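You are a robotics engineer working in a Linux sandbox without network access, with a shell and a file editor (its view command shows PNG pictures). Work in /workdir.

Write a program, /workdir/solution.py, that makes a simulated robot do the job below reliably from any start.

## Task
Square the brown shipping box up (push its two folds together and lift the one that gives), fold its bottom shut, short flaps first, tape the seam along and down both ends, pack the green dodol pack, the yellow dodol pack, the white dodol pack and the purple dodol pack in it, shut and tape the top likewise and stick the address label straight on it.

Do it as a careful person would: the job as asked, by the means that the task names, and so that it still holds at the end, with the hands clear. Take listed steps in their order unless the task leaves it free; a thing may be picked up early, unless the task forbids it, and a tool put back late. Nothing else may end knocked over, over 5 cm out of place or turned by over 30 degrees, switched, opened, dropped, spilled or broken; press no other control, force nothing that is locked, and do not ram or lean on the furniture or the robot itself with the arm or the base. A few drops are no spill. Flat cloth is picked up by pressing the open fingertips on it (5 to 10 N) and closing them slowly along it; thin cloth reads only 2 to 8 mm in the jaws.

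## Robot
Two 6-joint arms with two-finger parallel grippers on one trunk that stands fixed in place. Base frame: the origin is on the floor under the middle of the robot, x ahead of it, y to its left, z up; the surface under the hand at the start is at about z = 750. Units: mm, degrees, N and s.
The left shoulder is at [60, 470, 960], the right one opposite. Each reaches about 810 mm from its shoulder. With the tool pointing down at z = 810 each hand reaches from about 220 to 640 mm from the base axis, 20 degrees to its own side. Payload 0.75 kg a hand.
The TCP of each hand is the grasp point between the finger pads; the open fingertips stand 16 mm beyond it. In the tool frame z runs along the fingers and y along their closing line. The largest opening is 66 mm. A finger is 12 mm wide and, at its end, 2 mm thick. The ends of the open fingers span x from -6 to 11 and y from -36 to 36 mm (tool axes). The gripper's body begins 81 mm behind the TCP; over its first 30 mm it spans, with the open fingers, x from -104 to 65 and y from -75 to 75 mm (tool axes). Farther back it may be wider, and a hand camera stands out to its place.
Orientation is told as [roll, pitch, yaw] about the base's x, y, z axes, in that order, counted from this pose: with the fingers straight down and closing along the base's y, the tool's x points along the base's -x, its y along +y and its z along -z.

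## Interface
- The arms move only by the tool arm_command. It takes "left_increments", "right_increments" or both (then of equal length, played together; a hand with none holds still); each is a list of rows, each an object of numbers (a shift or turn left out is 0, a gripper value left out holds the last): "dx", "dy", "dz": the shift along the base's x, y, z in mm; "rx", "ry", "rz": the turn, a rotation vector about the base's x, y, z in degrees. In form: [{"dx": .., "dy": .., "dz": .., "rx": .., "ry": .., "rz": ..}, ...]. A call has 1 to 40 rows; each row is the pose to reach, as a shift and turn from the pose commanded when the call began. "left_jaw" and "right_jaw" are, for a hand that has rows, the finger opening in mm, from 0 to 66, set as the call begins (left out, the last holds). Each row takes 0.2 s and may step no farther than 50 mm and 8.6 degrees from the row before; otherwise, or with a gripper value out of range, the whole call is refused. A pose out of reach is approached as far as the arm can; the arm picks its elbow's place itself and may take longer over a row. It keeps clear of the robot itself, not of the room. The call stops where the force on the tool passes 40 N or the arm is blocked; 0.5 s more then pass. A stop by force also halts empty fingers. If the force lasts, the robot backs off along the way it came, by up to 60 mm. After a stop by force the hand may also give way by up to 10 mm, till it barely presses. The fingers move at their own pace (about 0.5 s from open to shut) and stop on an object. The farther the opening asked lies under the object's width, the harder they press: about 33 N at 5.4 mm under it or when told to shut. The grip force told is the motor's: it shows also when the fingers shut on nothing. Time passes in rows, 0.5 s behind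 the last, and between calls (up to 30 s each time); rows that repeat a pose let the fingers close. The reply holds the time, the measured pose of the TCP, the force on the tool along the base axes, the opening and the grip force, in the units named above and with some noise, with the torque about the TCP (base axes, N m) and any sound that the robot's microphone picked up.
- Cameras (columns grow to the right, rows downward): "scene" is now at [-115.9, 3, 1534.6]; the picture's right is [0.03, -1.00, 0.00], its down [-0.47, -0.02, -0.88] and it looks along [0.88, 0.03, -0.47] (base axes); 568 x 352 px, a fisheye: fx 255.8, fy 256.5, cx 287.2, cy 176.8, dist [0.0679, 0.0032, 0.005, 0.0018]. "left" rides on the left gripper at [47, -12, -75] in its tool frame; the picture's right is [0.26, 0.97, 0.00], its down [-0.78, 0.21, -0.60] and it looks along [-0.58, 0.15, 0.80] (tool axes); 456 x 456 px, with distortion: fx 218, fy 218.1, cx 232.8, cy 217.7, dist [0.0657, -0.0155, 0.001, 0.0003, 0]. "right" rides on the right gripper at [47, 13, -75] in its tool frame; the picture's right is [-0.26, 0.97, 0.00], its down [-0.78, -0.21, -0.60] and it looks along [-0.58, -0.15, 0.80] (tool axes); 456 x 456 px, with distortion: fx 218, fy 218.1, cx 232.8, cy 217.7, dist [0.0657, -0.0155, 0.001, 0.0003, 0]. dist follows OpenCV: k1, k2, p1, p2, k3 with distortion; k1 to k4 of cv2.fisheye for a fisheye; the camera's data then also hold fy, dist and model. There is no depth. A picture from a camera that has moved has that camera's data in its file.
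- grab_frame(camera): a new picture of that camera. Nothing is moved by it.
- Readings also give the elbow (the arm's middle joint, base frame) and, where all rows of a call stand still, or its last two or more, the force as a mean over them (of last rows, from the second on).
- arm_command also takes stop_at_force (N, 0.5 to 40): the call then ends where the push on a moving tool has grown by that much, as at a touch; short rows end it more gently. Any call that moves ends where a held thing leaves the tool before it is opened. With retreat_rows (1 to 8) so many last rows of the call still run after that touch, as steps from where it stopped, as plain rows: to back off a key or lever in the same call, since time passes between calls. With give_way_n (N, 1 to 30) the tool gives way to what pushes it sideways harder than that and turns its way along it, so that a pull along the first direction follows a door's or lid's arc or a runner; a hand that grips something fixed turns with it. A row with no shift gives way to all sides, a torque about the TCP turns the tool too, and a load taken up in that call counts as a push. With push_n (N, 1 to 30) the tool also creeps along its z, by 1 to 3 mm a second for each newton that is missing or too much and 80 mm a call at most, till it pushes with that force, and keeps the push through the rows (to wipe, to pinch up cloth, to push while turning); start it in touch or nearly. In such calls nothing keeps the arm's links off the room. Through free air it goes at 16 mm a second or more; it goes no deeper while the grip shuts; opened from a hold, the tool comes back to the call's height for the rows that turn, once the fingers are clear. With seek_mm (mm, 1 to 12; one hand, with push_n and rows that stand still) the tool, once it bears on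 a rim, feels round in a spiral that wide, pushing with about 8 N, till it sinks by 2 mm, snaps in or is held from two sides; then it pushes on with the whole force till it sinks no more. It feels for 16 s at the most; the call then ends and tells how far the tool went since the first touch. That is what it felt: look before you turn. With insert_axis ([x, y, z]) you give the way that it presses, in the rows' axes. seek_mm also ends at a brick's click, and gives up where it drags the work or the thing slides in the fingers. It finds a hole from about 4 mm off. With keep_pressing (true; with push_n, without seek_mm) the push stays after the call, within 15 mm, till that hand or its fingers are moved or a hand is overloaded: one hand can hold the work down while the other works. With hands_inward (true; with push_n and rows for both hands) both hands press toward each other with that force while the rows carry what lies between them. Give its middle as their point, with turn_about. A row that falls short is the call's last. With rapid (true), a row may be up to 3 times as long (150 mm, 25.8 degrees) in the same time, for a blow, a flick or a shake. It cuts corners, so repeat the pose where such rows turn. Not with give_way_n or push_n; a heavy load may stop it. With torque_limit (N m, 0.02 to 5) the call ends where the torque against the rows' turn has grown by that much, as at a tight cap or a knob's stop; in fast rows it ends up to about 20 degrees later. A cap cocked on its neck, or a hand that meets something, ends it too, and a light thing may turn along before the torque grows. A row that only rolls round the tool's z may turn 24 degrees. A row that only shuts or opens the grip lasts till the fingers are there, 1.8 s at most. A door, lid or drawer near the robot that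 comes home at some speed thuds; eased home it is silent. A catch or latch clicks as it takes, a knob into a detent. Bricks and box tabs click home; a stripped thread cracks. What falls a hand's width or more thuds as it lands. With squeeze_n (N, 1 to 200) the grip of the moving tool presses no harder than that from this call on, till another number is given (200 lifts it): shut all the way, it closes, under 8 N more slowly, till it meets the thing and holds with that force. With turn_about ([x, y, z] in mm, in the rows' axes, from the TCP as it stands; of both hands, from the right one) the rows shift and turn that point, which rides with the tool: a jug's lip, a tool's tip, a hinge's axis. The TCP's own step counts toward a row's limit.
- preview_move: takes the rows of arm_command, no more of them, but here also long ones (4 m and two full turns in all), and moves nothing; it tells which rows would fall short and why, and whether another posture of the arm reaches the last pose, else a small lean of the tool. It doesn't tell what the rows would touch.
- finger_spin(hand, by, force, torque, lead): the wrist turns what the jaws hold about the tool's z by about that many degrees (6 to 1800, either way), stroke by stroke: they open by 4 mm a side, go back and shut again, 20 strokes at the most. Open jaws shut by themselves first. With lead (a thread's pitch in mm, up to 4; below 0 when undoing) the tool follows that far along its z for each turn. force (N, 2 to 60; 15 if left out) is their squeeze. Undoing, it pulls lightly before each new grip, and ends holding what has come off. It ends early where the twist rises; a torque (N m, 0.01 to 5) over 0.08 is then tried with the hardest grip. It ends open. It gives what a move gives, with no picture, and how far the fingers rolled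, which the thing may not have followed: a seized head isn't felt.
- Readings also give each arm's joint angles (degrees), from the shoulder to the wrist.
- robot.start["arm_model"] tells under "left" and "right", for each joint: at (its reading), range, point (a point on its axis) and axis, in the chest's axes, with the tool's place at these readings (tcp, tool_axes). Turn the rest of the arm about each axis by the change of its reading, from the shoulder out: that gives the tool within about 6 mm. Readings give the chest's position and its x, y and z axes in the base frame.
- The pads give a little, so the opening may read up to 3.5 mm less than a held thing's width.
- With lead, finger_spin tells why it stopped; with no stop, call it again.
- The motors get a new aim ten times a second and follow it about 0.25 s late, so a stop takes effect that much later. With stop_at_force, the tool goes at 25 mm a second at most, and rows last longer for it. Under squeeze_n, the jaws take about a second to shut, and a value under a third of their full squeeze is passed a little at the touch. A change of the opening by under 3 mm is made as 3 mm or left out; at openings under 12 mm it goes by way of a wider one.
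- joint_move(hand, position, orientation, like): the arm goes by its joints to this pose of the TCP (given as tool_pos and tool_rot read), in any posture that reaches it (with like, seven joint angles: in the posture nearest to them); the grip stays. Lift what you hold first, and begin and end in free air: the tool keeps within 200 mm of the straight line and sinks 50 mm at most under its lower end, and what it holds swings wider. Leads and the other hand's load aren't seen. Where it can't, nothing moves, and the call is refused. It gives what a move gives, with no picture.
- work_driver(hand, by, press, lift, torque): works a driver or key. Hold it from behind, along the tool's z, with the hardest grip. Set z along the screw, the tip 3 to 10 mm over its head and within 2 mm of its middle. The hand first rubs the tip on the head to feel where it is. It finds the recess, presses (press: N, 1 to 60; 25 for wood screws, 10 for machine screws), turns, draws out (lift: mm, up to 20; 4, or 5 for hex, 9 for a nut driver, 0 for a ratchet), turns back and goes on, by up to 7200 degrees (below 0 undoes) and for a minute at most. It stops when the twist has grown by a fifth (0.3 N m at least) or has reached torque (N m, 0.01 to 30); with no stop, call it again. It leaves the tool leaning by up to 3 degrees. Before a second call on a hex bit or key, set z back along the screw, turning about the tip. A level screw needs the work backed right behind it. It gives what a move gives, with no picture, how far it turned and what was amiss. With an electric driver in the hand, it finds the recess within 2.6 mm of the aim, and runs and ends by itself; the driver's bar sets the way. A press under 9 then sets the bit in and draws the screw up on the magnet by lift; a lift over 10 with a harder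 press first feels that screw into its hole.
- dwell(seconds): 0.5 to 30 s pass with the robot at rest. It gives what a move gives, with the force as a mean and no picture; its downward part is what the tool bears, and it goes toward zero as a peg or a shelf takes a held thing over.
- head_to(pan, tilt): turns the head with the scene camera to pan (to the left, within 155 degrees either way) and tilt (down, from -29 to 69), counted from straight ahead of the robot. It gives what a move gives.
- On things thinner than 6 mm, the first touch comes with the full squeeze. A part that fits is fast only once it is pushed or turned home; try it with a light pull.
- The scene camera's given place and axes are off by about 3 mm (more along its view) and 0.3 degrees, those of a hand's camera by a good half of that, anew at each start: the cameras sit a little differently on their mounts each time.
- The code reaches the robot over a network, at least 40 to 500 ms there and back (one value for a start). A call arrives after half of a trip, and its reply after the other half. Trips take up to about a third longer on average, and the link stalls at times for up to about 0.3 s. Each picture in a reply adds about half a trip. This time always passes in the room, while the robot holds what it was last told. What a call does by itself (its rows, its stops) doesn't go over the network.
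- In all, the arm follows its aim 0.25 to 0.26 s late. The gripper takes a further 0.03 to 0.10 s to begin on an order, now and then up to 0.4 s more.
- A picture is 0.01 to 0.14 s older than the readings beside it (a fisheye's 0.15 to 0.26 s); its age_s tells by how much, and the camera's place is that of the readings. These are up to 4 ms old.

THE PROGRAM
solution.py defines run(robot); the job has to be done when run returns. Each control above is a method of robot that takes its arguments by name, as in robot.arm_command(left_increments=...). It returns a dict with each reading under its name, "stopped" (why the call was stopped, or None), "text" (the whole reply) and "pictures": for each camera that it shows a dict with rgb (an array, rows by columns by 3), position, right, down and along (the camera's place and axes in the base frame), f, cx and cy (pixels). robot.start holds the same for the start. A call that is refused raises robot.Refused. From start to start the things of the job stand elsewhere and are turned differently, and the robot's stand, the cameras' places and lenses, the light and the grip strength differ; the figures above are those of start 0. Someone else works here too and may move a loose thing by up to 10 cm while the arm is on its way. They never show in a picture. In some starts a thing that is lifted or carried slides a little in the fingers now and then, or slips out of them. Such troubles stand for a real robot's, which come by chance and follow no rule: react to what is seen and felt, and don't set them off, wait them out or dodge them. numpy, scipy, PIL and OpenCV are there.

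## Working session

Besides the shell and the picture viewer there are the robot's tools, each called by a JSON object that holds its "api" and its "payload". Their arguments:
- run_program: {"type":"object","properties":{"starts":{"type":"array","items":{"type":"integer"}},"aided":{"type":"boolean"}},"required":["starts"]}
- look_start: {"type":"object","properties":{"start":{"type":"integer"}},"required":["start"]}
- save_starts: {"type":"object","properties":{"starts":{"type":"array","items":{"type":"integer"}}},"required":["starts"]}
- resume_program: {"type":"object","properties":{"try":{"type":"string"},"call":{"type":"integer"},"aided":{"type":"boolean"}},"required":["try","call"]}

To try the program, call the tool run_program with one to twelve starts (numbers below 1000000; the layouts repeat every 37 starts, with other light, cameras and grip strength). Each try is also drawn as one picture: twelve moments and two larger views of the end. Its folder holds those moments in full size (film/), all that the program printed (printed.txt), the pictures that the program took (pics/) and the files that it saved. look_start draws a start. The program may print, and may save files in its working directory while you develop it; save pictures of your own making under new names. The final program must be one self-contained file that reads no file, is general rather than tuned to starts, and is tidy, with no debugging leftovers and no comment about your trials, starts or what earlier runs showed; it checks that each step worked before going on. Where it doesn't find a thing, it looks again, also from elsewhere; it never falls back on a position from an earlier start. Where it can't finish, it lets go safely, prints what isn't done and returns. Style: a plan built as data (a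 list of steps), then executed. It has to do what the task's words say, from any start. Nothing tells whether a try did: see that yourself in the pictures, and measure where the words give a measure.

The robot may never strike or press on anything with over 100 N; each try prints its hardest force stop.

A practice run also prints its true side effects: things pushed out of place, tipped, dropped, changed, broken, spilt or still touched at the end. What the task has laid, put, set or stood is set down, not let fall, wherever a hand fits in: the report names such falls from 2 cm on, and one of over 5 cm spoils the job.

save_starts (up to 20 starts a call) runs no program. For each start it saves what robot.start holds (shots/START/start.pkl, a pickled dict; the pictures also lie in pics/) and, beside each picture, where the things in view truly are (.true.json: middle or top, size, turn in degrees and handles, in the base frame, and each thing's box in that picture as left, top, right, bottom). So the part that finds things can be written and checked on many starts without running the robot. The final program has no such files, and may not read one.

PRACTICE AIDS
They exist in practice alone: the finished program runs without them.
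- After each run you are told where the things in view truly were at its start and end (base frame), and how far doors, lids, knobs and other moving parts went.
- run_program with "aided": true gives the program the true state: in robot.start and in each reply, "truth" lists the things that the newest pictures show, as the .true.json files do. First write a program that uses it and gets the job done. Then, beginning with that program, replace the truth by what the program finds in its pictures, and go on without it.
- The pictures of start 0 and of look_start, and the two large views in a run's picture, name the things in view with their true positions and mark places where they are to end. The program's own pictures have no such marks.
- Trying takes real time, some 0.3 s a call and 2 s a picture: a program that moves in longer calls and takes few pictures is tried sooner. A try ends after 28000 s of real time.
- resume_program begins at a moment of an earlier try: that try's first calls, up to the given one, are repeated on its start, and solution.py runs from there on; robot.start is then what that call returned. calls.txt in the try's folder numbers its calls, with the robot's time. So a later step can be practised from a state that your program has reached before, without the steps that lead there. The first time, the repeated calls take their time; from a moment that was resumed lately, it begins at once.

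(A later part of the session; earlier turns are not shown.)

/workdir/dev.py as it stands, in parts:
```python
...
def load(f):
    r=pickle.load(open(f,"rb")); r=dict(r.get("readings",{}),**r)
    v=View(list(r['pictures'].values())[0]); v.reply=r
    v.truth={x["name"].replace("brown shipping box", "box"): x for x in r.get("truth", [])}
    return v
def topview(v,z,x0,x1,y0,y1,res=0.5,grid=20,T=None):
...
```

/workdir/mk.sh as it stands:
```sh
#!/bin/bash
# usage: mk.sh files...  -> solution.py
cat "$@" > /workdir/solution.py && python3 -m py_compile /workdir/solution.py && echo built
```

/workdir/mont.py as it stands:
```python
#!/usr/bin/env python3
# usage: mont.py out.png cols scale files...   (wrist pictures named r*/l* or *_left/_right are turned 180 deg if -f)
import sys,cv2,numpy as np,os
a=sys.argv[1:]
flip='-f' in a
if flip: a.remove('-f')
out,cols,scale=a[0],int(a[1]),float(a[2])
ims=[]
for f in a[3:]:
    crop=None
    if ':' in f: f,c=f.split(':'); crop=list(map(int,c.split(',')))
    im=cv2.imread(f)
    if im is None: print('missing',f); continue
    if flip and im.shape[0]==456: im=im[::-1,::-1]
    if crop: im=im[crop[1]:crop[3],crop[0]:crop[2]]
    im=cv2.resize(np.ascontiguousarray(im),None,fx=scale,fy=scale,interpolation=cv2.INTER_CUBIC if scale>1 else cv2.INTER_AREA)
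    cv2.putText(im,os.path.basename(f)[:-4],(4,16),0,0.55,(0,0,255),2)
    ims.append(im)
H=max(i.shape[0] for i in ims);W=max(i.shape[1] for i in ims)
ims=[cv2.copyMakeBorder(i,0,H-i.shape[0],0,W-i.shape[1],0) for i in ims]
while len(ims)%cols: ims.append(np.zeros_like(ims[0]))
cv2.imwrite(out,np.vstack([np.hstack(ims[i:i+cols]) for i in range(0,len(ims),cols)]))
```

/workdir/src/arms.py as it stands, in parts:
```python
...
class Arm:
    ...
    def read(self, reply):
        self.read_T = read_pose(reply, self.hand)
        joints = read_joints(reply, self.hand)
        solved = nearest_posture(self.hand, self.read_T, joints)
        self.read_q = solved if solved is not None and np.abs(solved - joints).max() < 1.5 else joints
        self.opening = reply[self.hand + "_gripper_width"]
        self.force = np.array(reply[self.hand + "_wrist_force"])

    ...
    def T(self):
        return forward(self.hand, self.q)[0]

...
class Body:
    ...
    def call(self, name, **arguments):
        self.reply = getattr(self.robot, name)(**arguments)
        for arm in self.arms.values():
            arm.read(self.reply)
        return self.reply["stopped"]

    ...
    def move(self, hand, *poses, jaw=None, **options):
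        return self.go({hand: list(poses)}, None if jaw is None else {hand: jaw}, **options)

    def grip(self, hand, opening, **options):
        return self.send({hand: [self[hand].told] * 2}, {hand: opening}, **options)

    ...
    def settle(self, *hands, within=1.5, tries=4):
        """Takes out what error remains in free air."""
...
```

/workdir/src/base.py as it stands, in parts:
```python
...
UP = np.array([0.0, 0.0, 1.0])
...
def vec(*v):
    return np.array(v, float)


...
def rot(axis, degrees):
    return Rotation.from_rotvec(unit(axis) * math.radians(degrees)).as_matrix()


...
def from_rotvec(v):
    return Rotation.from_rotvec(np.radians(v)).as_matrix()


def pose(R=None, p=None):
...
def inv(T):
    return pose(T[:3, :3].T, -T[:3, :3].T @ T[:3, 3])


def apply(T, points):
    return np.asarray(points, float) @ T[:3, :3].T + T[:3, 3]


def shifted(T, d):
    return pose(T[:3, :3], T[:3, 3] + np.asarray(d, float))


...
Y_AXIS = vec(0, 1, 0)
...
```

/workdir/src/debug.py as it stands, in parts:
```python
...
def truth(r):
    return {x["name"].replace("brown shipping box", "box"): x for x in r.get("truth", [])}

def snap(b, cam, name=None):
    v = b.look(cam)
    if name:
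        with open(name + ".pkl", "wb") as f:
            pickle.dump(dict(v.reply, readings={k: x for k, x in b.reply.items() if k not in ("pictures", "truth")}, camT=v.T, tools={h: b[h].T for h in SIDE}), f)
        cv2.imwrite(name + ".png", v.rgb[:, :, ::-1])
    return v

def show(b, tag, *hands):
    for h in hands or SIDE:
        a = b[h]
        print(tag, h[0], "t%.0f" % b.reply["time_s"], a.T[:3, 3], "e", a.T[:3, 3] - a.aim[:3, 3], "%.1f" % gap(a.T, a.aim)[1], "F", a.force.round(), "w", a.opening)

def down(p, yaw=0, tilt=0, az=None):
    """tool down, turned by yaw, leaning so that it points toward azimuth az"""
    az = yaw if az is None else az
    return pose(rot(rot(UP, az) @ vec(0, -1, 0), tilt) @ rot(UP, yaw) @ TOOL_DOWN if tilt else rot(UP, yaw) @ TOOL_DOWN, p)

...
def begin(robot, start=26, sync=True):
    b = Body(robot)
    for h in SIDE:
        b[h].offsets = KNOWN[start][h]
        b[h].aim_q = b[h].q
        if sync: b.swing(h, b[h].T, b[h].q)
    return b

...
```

{"api": "run_program", "payload": {"starts": [26], "aided": true}}

```text
start 26: the program ran to its end; ended at 40 s after 26 calls; force stops 0; side effects: order gun is still touched; picture: runs/009_start26/film.png
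truly, at the start (base frame, mm): brown shipping box middle [440.0, -97.0, 752.0], turned -90.0 degrees; green dodol pack middle [346.0, 207.0, 768.0], turned -170.0 degrees; brown shipping box inside top [398.0, -97.0, 833.0], turned -90.0 degrees; yellow dodol pack middle [330.0, 98.0, 768.0], turned 0.0 degrees; white dodol pack middle [467.0, 196.0, 768.0], turned -100.0 degrees; purple dodol pack middle [448.0, 98.0, 768.0], turned 6.0 degrees; address label middle [563.0, 158.0, 825.0], turned -90.0 degrees; brown shipping box left bottom flap middle [355.0, -67.0, 758.0], turned to 0.0 degrees (shut 90.0, open 0.0); brown shipping box front bottom flap middle [351.0, -97.0, 752.0], turned to 0.0 degrees (shut 90.0, open 0.0); brown shipping box left wall middle [440.0, -67.0, 758.0], turned to 2.0 degrees (shut 90.0, open 0.0); brown shipping box back bottom flap middle [351.0, -257.0, 761.0], turned to 0.0 degrees (shut 90.0, open 0.0); brown shipping box back wall middle [440.0, -257.0, 761.0], turned to 178.0 degrees (shut 90.0, open 0.0); brown shipping box left top flap middle [525.0, -67.0, 758.0], turned to 0.0 degrees (shut 90.0, open 0.0); brown shipping box front top flap middle [529.0, -97.0, 752.0], turned to 0.0 degrees (shut 90.0, open 0.0); brown shipping box back top flap middle [529.0, -257.0, 761.0], turned to 0.0 degrees (shut 90.0, open 0.0); label feeder middle [601.0, 158.0, 787.0], turned -90.0 degrees
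truly, at the end (base frame, mm): green dodol pack middle [346.0, 207.0, 768.0], turned -170.0 degrees; brown shipping box inside top [398.0, -97.0, 833.0], turned -90.0 degrees; yellow dodol pack middle [330.0, 98.0, 768.0], turned 0.0 degrees; white dodol pack middle [467.0, 196.0, 768.0], turned -100.0 degrees; purple dodol pack middle [448.0, 98.0, 768.0], turned 6.0 degrees; address label middle [563.0, 158.0, 825.0], turned -90.0 degrees; red tape gun middle [566.0, -227.0, 990.0], turned 91.0 degrees; brown shipping box left wall middle [440.0, -67.0, 758.0], turned to 2.0 degrees (shut 90.0, open 0.0); brown shipping box left top flap middle [525.0, -67.0, 758.0], turned to 0.0 degrees (shut 90.0, open 0.0); brown shipping box left bottom flap middle [355.0, -67.0, 758.0], turned to 0.0 degrees (shut 90.0, open 0.0); brown shipping box front top flap middle [529.0, -97.0, 752.0], turned to 0.0 degrees (shut 90.0, open 0.0); brown shipping box front bottom flap middle [351.0, -97.0, 752.0], turned to 0.0 degrees (shut 90.0, open 0.0); label feeder middle [601.0, 158.0, 787.0], turned -90.0 degrees; brown shipping box back top flap middle [529.0, -257.0, 761.0], turned to 0.0 degrees (shut 90.0, open 0.0); brown shipping box back wall middle [440.0, -257.0, 761.0], turned to 178.0 degrees (shut 90.0, open 0.0); brown shipping box back bottom flap middle [351.0, -257.0, 761.0], turned to 0.0 degrees (shut 90.0, open 0.0)
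truly, parts that move: brown shipping box left bottom flap turns from 90 (shut) to 0 (open) degrees: 0 at the start, 0 to 0 on the way, 0 at the end; brown shipping box front bottom flap turns from 90 (shut) to 0 (open) degrees: 0 at the start, 0 to 0 on the way, 0 at the end; brown shipping box left wall turns from 90 (shut) to 0 (open) degrees: 2 at the start, 2 to 2 on the way, 2 at the end; brown shipping box back bottom flap turns from 90 (shut) to 0 (open) degrees: 0 at the start, 0 to 0 on the way, 0 at the end; brown shipping box back wall turns from 90 (shut) to 0 (open) degrees: 178 at the start, 178 to 178 on the way, 178 at the end; brown shipping box left top flap turns from 90 (shut) to 0 (open) degrees: 0 at the start, 0 to 0 on the way, 0 at the end; brown shipping box front top flap turns from 90 (shut) to 0 (open) degrees: 0 at the start, 0 to 0 on the way, 0 at the end; brown shipping box back top flap turns from 90 (shut) to 0 (open) degrees: 0 at the start, 0 to 0 on the way, 0 at the end
g r t20 [ 416.  -524.1  776. ] e [ 1.1 -0.1  1. ] 0.5 F [-8.  1.  2.] w 49.9
shut r t22 [ 414.4 -524.5  775.5] e [-0.5 -0.5  0.5] 0.5 F [-5.  1.  3.] w 21.7
32.9
 [('red tape gun', {'centre': [459.0, -500.0, 779.0], 'size': [307.0, 125.0, 58.0], 'yaw': 11.0, 'tilt': 0, 'foot_top_z': [750.0, 808.0], 'handles': [[371.0, -534.0, 779.0]]})]
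lift r t25 [ 415.6 -525.1  837.5] e [ 0.7 -1.   2.5] 0.6 F [ -2.   1. -11.] w 21.7
 [('red tape gun', {'centre': [463.0, -501.0, 824.0], 'size': [307.0, 125.0, 58.0], 'yaw': 9.0, 'tilt': 19, 'foot_top_z': [746.0, 901.0], 'handles': [[379.0, -533.0, 854.0]]})]
hang r t33 [ 547.7 -256.  1038.4] e [-1.3 -0.  -1.6] 0.6 F [17. -0. -8.] w 21.7
hang r t34 [ 548.4 -255.6 1039. ] e [-0.6  0.4 -1. ] 0.5 F [-0. -1. -9.] w 21.7
 [('red tape gun', {'centre': [565.0, -228.0, 988.0], 'size': [307.0, 125.0, 58.0], 'yaw': 91.0, 'tilt': 127, 'foot_top_z': [848.0, 1129.0], 'handles': [[549.0, -284.0, 1063.0]]})]
 [('red tape gun', {'centre': [566.0, -227.0, 990.0], 'size': [307.0, 125.0, 58.0], 'yaw': 91.0, 'tilt': 127, 'foot_top_z': [850.0, 1131.0], 'handles': [[549.0, -284.0, 1065.0]]})]
[[  -0.     1.    -0.   567. ]
 [  -0.    -0.    -1.  -258.7]
 [  -1.    -0.     0.   992.9]
 [   0.     0.     0.     1. ]] [-0.  -0.1 -0.2  0.2 -0.1 -0.1] [-0.12, 0.09, 0.18]
```

```bash
cd /workdir; R=runs/009_start26; ./mont.py v/a.png 4 1.0 -f $R/r0.png $R/r1.png $R/r2.png $R/l0.png; cat > /tmp/t.py <<'EOF'
exec(open('/workdir/dev.py').read())
R='/workdir/runs/009_start26/'
M=pose(from_rotvec((0.05,-0.01,0)),(-2.02,-1.46,3.62))
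G=pose(rot(UP,10),(459,-498,0))
ims=[]
for f,z in [('g0',804),('g1',804),('g2',797),('g0',752)]:
    v=load(R+f+'.pkl'); T=v.reply['tools']['right']; v.T=T@M@inv(T)@v.reply['camT']
    ims.append(topview(v,z,-170,170,-80,80,0.4,20,G))
a=cv2.imread('/workdir/v/a.png'); b=np.hstack(ims)
cv2.imwrite('/workdir/v/a.png',np.vstack([a,cv2.copyMakeBorder(b,0,0,0,a.shape[1]-b.shape[1],0)]))
EOF
python3 /tmp/t.py
```

```text
(no output)
```

View /workdir/v/a.png

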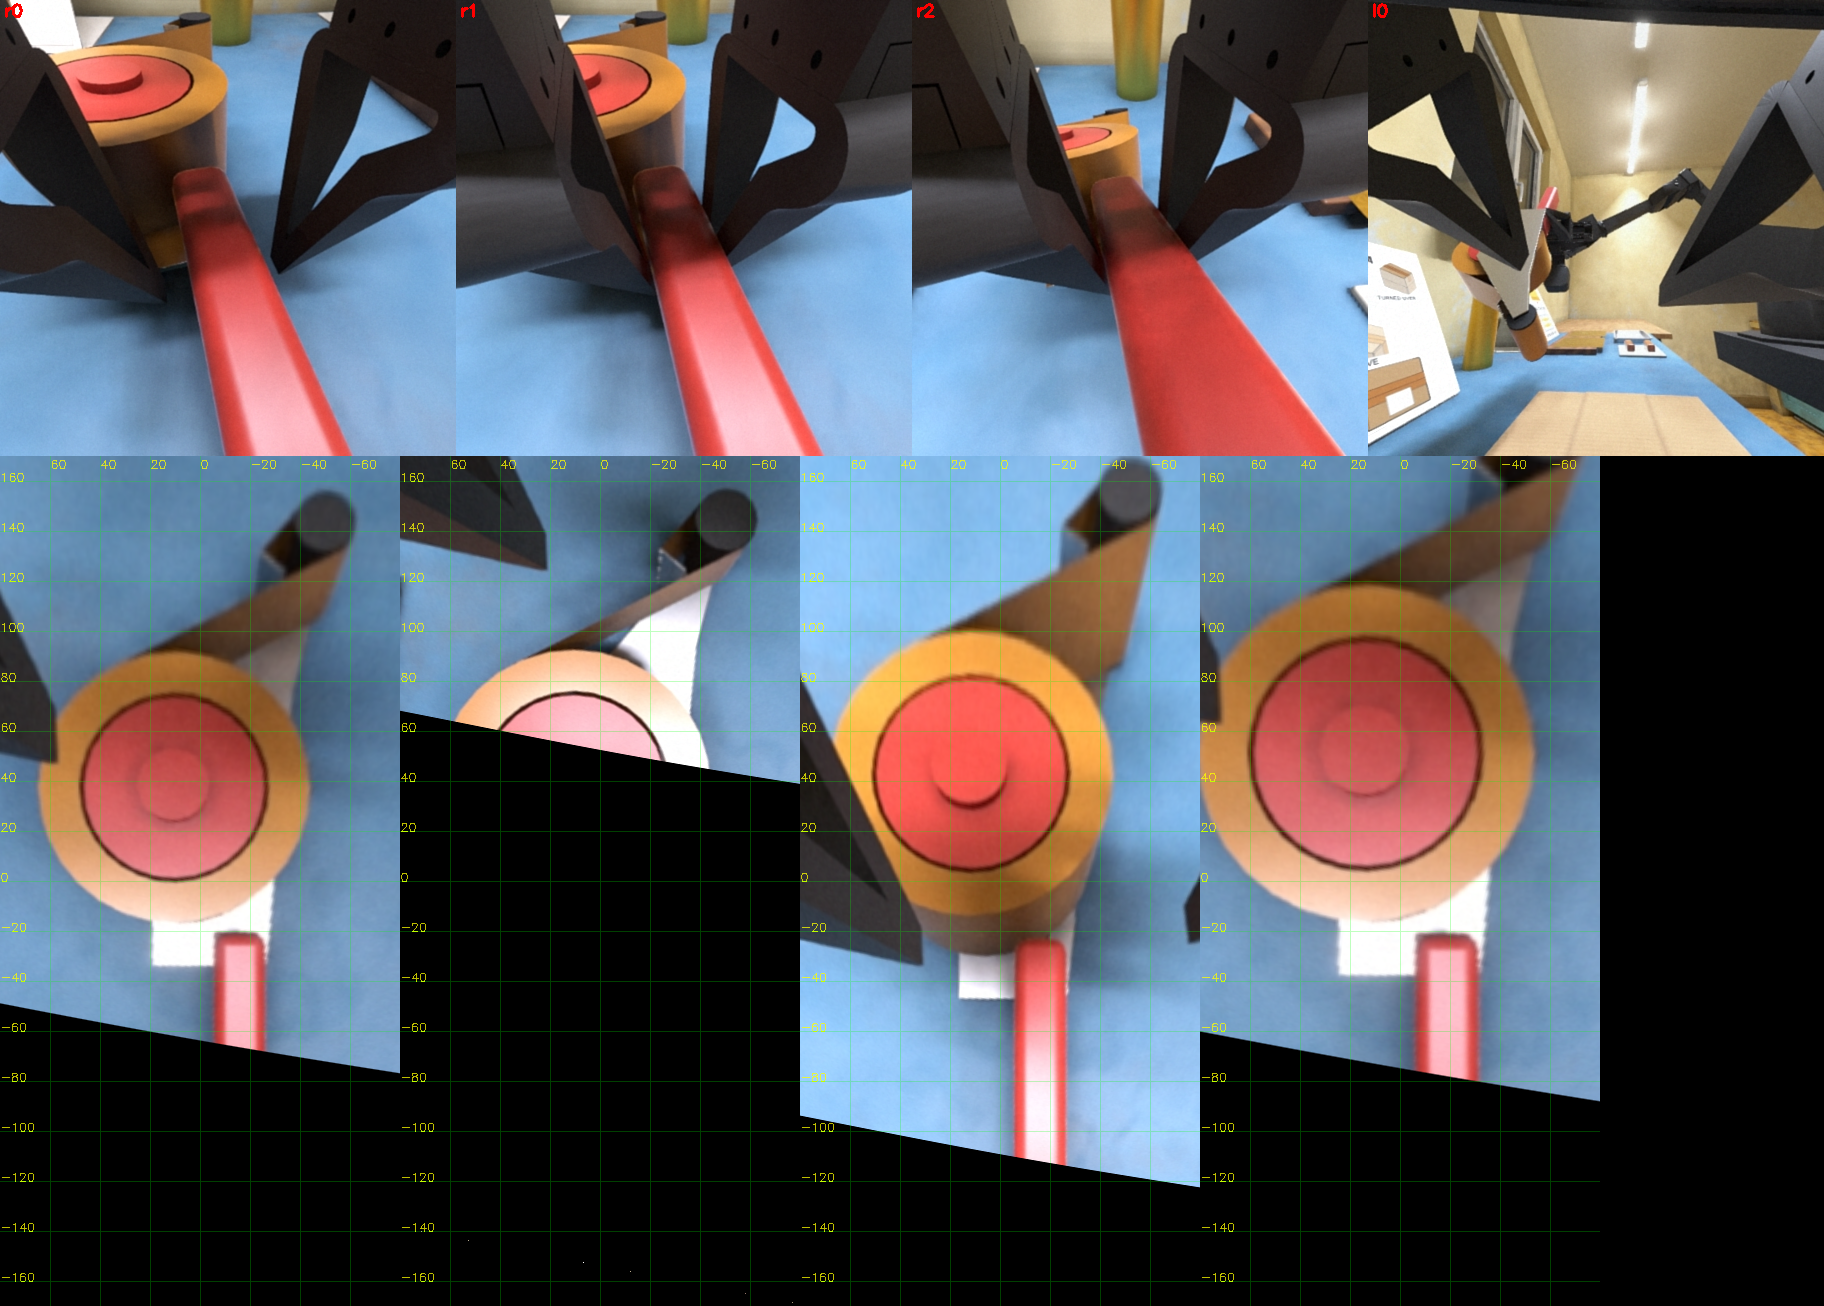

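```bash
cd /workdir
cat >> src/debug.py <<'EOF'

ROLLER = vec(141, -50, 0)
def gun_in_hand(b, H0, r):
    x = truth(r)["red tape gun"]; T = b["right"].T
    def make(p): return pose(from_rotvec((p[4], p[0], p[5])), (p[1], p[2], p[3])) @ H0
    def res(p):
        G = T @ make(p)
        return np.r_[G[:3, 3] - x["centre"], apply(G, (-93.6, -18, 0)) - x["handles"][0], (math.degrees(math.acos(G[2, 2])) - x["tilt"]), p[4] * 0.7, p[5] * 0.3, p[1:4] * 0.02]
    f = least_squares(res, np.zeros(6)); print("in hand", f.x, "%.1f" % np.abs(f.fun).max())
    return make(f.x)
EOF
cat > exp/e6.py <<'EOF'

def run(robot):
    b = begin(robot)
    b.call("head_to", pan=-20, tilt=50)
    G = pose(rot(UP, 10), (459, -498, 779))
    grasp = G @ down((-44, -18, -4), 0, 30)
    b.move("right", shifted(grasp, (0, 0, 80)), jaw=50); b.move("right", grasp, step=15); b.settle("right"); show(b, "g", "right")
    b.grip("right", 0)
    b["right"].load = (0.4, vec(-60, 0, 30))
    H = inv(grasp) @ G
    b.move("right", shifted(grasp, (0, 0, 60)), step=10)
    H = gun_in_hand(b, H, snap(b, "scene", "s0").reply)
    def at(p, tilt=0):
        R = rot(Y_AXIS, -tilt) @ np.column_stack([(0, 0, -1), (1, 0, 0), (0, -1, 0)])
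        return pose(R, vec(*p) - R @ ROLLER) @ inv(H)
    y = -260
    b.move("right", shifted(grasp, (0, 0, 200)), at((530, y, 820)), turn=5); b.settle("right")
    H = gun_in_hand(b, H, snap(b, "scene", "s1").reply)
    hold = down((440, -70, 772), -90, 45)
    b.move("left", shifted(hold, (0, 0, 100)), shifted(hold, (0, 0, -8))); show(b, "hold", "left")
    k = [0]
    def step(tag, *poses, **kw):
        b.move("right", *poses, step=8, turn=3, hold=2, **kw)
        Gt = b["right"].T @ H
        print(tag, "roller", apply(Gt, ROLLER), "F", b["right"].force, b.reply["right_torque"], "w", b["right"].opening, [l for l in b.reply["text"].split("\n") if "sound" in l or "hear" in l])
        v = snap(b, "left", "l%02d" % k[0]); k[0] += 1
        t = truth(v.reply)
        print("   ", [(n, x) for n, x in t.items() if "tape" in n and "gun" not in n], t.get("box back wall", {}).get("centre"))
        if "red tape gun" in t: gun_in_hand(b, H, v.reply)
    step("above", at((530, y, 790)))
    step("touch", at((530, y, 770)))
    step("roll", at((480, y, 770)))
    step("roll", at((430, y, 770)))
    snap(b, "scene", "s2")
    step("lift", at((400, y, 800)))
    step("back", at((380, y, 770)))
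    step("tilt30", at((380, y, 770), -30))
    step("tilt50", at((380, y, 770), -50))
    step("tilt60", at((380, y, 770), -60))
    step("away", at((350, y, 830), -60))
    snap(b, "scene", "s3")
EOF
./mk.sh src/base.py src/cam.py src/arms.py src/debug.py exp/e6.py
```

```text
built
```

{"api": "run_program", "payload": {"starts": [26], "aided": true}}

```text
start 26: the program crashed; ended at 60 s after 36 calls; force stops 0; side effects: order left is still touched; order gun is still touched; picture: runs/010_start26/film.png
truly, at the start (base frame, mm): brown shipping box middle [440.0, -97.0, 752.0], turned -90.0 degrees; green dodol pack middle [346.0, 207.0, 768.0], turned -170.0 degrees; brown shipping box inside top [398.0, -97.0, 833.0], turned -90.0 degrees; yellow dodol pack middle [330.0, 98.0, 768.0], turned 0.0 degrees; white dodol pack middle [467.0, 196.0, 768.0], turned -100.0 degrees; purple dodol pack middle [448.0, 98.0, 768.0], turned 6.0 degrees; address label middle [563.0, 158.0, 825.0], turned -90.0 degrees; brown shipping box left bottom flap middle [355.0, -67.0, 758.0], turned to 0.0 degrees (shut 90.0, open 0.0); brown shipping box front bottom flap middle [351.0, -97.0, 752.0], turned to 0.0 degrees (shut 90.0, open 0.0); brown shipping box left wall middle [440.0, -67.0, 758.0], turned to 2.0 degrees (shut 90.0, open 0.0); brown shipping box back bottom flap middle [351.0, -257.0, 761.0], turned to 0.0 degrees (shut 90.0, open 0.0); brown shipping box back wall middle [440.0, -257.0, 761.0], turned to 178.0 degrees (shut 90.0, open 0.0); brown shipping box left top flap middle [525.0, -67.0, 758.0], turned to 0.0 degrees (shut 90.0, open 0.0); brown shipping box front top flap middle [529.0, -97.0, 752.0], turned to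 0.0 degrees (shut 90.0, open 0.0); brown shipping box back top flap middle [529.0, -257.0, 761.0], turned to 0.0 degrees (shut 90.0, open 0.0); label feeder middle [601.0, 158.0, 787.0], turned -90.0 degrees
truly, at the end (base frame, mm): green dodol pack middle [346.0, 207.0, 768.0], turned -170.0 degrees; brown shipping box inside top [403.0, -103.0, 833.0], turned -90.0 degrees; yellow dodol pack middle [330.0, 98.0, 768.0], turned 0.0 degrees; white dodol pack middle [467.0, 196.0, 768.0], turned -100.0 degrees; purple dodol pack middle [448.0, 98.0, 768.0], turned 6.0 degrees; address label middle [563.0, 158.0, 825.0], turned -90.0 degrees; brown shipping box left wall middle [445.0, -73.0, 758.0], turned to 2.0 degrees (shut 90.0, open 0.0); red tape gun middle [526.0, -258.0, 847.0], turned -180.0 degrees; brown shipping box left bottom flap middle [360.0, -73.0, 758.0], turned to 0.0 degrees (shut 90.0, open 0.0); brown shipping box left top flap middle [530.0, -73.0, 758.0], turned to 0.0 degrees (shut 90.0, open 0.0); brown shipping box front bottom flap middle [356.0, -103.0, 752.0], turned to 0.0 degrees (shut 90.0, open 0.0); brown shipping box front top flap middle [533.0, -104.0, 752.0], turned to 0.0 degrees (shut 90.0, open 0.0); brown shipping box back top flap middle [533.0, -263.0, 761.0], turned to 0.5 degrees (shut 90.0, open 0.0); brown shipping box back wall middle [444.0, -263.0, 761.0], turned to 178.0 degrees (shut 90.0, open 0.0); brown shipping box back bottom flap middle [355.0, -263.0, 761.0], turned to 0.5 degrees (shut 90.0, open 0.0); shipping box leaflet middle [819.0, -177.0, 883.0], turned -90.0 degrees
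truly, parts that move: brown shipping box left bottom flap turns from 90 (shut) to 0 (open) degrees: 0 at the start, 0 to 0 on the way, 0 at the end; brown shipping box front bottom flap turns from 90 (shut) to 0 (open) degrees: 0 at the start, 0 to 0 on the way, 0 at the end; brown shipping box left wall turns from 90 (shut) to 0 (open) degrees: 2 at the start, 2 to 2 on the way, 2 at the end; brown shipping box back bottom flap turns from 90 (shut) to 0 (open) degrees: 0 at the start, 0 to 0.5 on the way, 0.5 at the end; brown shipping box back wall turns from 90 (shut) to 0 (open) degrees: 178 at the start, 178 to 178 on the way, 178 at the end; brown shipping box left top flap turns from 90 (shut) to 0 (open) degrees: 0 at the start, 0 to 0 on the way, 0 at the end; brown shipping box front top flap turns from 90 (shut) to 0 (open) degrees: 0 at the start, 0 to 0 on the way, 0 at the end; brown shipping box back top flap turns from 90 (shut) to 0 (open) degrees: 0 at the start, 0 to 0.5 on the way, 0.5 at the end
g r t14 [ 420.5 -523.9  776.3] e [ 1.7 -0.5  1.3] 0.3 F [ 4. -0. -6.] w 49.9
in hand [ 7.4 -0.8 -2.2  0.7  0.1  0.2] 0.3
in hand [-0.4 -4.2  1.4 -1.   0.2  0.2] 0.4
hold l t34 [443.5 -72.  777.9] e [ 3.5 -2.  13.9] 1.2 F [-11.  13.  11.] w 66.0
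above roller [ 529.3 -260.4  787.2] F [ 3.4 -0.3  0.1] [-0.06, 0.3, 0.22] w 21.7 []
    [] [443.0, -262.0, 761.0]
in hand [-0.1  0.4  0.1  0.1 -0.1  0.4] 0.3
touch roller [ 529.8 -256.4  774.7] F [6.  0.3 6.2] [-0.18, 0.49, 0.25] w 21.7 []
    [] [444.0, -262.0, 761.0]
in hand [-0.4  0.8 -0.4  0.1  0.  -0.2] 0.2
roll roller [ 483.5 -258.2  774.3] F [ 9.7  1.3 -4.1] [0.05, -0.03, -0.27] w 21.7 []
    [] [444.0, -262.0, 761.0]
in hand [-1.3  0.8  0.1 -0.2 -0.  -0. ] 0.2
roll roller [ 432.9 -258.8  773.9] F [12.4  1.  -1.6] [0.02, 0.26, 0.22] w 21.7 []
    [] [444.0, -263.0, 761.0]
in hand [-0.9  1.2  0.1 -0.6  0.2  0.4] 0.3
lift roller [ 398.  -261.1  797.9] F [11.9  2.9 -6.4] [0.02, -0.08, -0.24] w 21.7 []
    [] [444.0, -263.0, 761.0]
in hand [-0.9  2.   0.2 -0.4  0.   0.5] 0.4
back roller [ 380.5 -258.2  773.3] F [11.   0.4 -2.2] [-0.03, 0.4, 0.24] w 21.7 []
    [] [444.0, -263.0, 761.0]
in hand [-1.1  2.1  0.3 -0.7 -0.   0.2] 0.3
tilt30 roller [ 379.5 -258.8  774.2] F [-14.7  -0.8   0.3] [0.09, 0.16, -0.29] w 22.0 []
    [] [444.0, -263.0, 761.0]
in hand [-0.8  0.7  1.6  0.3 -0.   0.7] 0.2
tilt50 roller [ 385.8 -252.8  795.1] F [-15.8  -2.2  14.7] [-0.04, 0.56, -0.19] w 22.0 []
    [] [444.0, -263.0, 761.0]
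in hand [-2.   0.2  1.6  0.9  0.1  1. ] 0.3
Traceback (most recent call last):
  File "solution.py", line 500, in run
    step("tilt60", at((380, y, 770), -60))
    ~~~~^^^^^^^^^^^^^^^^^^^^^^^^^^^^^^^^^^
  File "solution.py", line 484, in step
    b.move("right", *poses, step=8, turn=3, hold=2, **kw)
    ~~~~~~^^^^^^^^^^^^^^^^^^^^^^^^^^^^^^^^^^^^^^^^^^^^^^^
  File "solution.py", line 353, in move
    return self.go({hand: list(poses)}, None if jaw is None else {hand: jaw}, **options)
           ~~~~~~~^^^^^^^^^^^^^^^^^^^^^^^^^^^^^^^^^^^^^^^^^^^^^^^^^^^^^^^^^^^^^^^^^^^^^^
  File "solution.py", line 348, in go
    raise Failed(f"the {hand} hand cannot follow a path to {paths[hand][-1][:3, 3].round()}")
<run_path>.Failed: the right hand cannot follow a path to [ 560. -253.  836.]
```

```bash
cd /workdir; R=runs/010_start26; ./mont.py v/a.png 4 1.0 -f $R/l0[0-7].png
```

```text
(no output)
```

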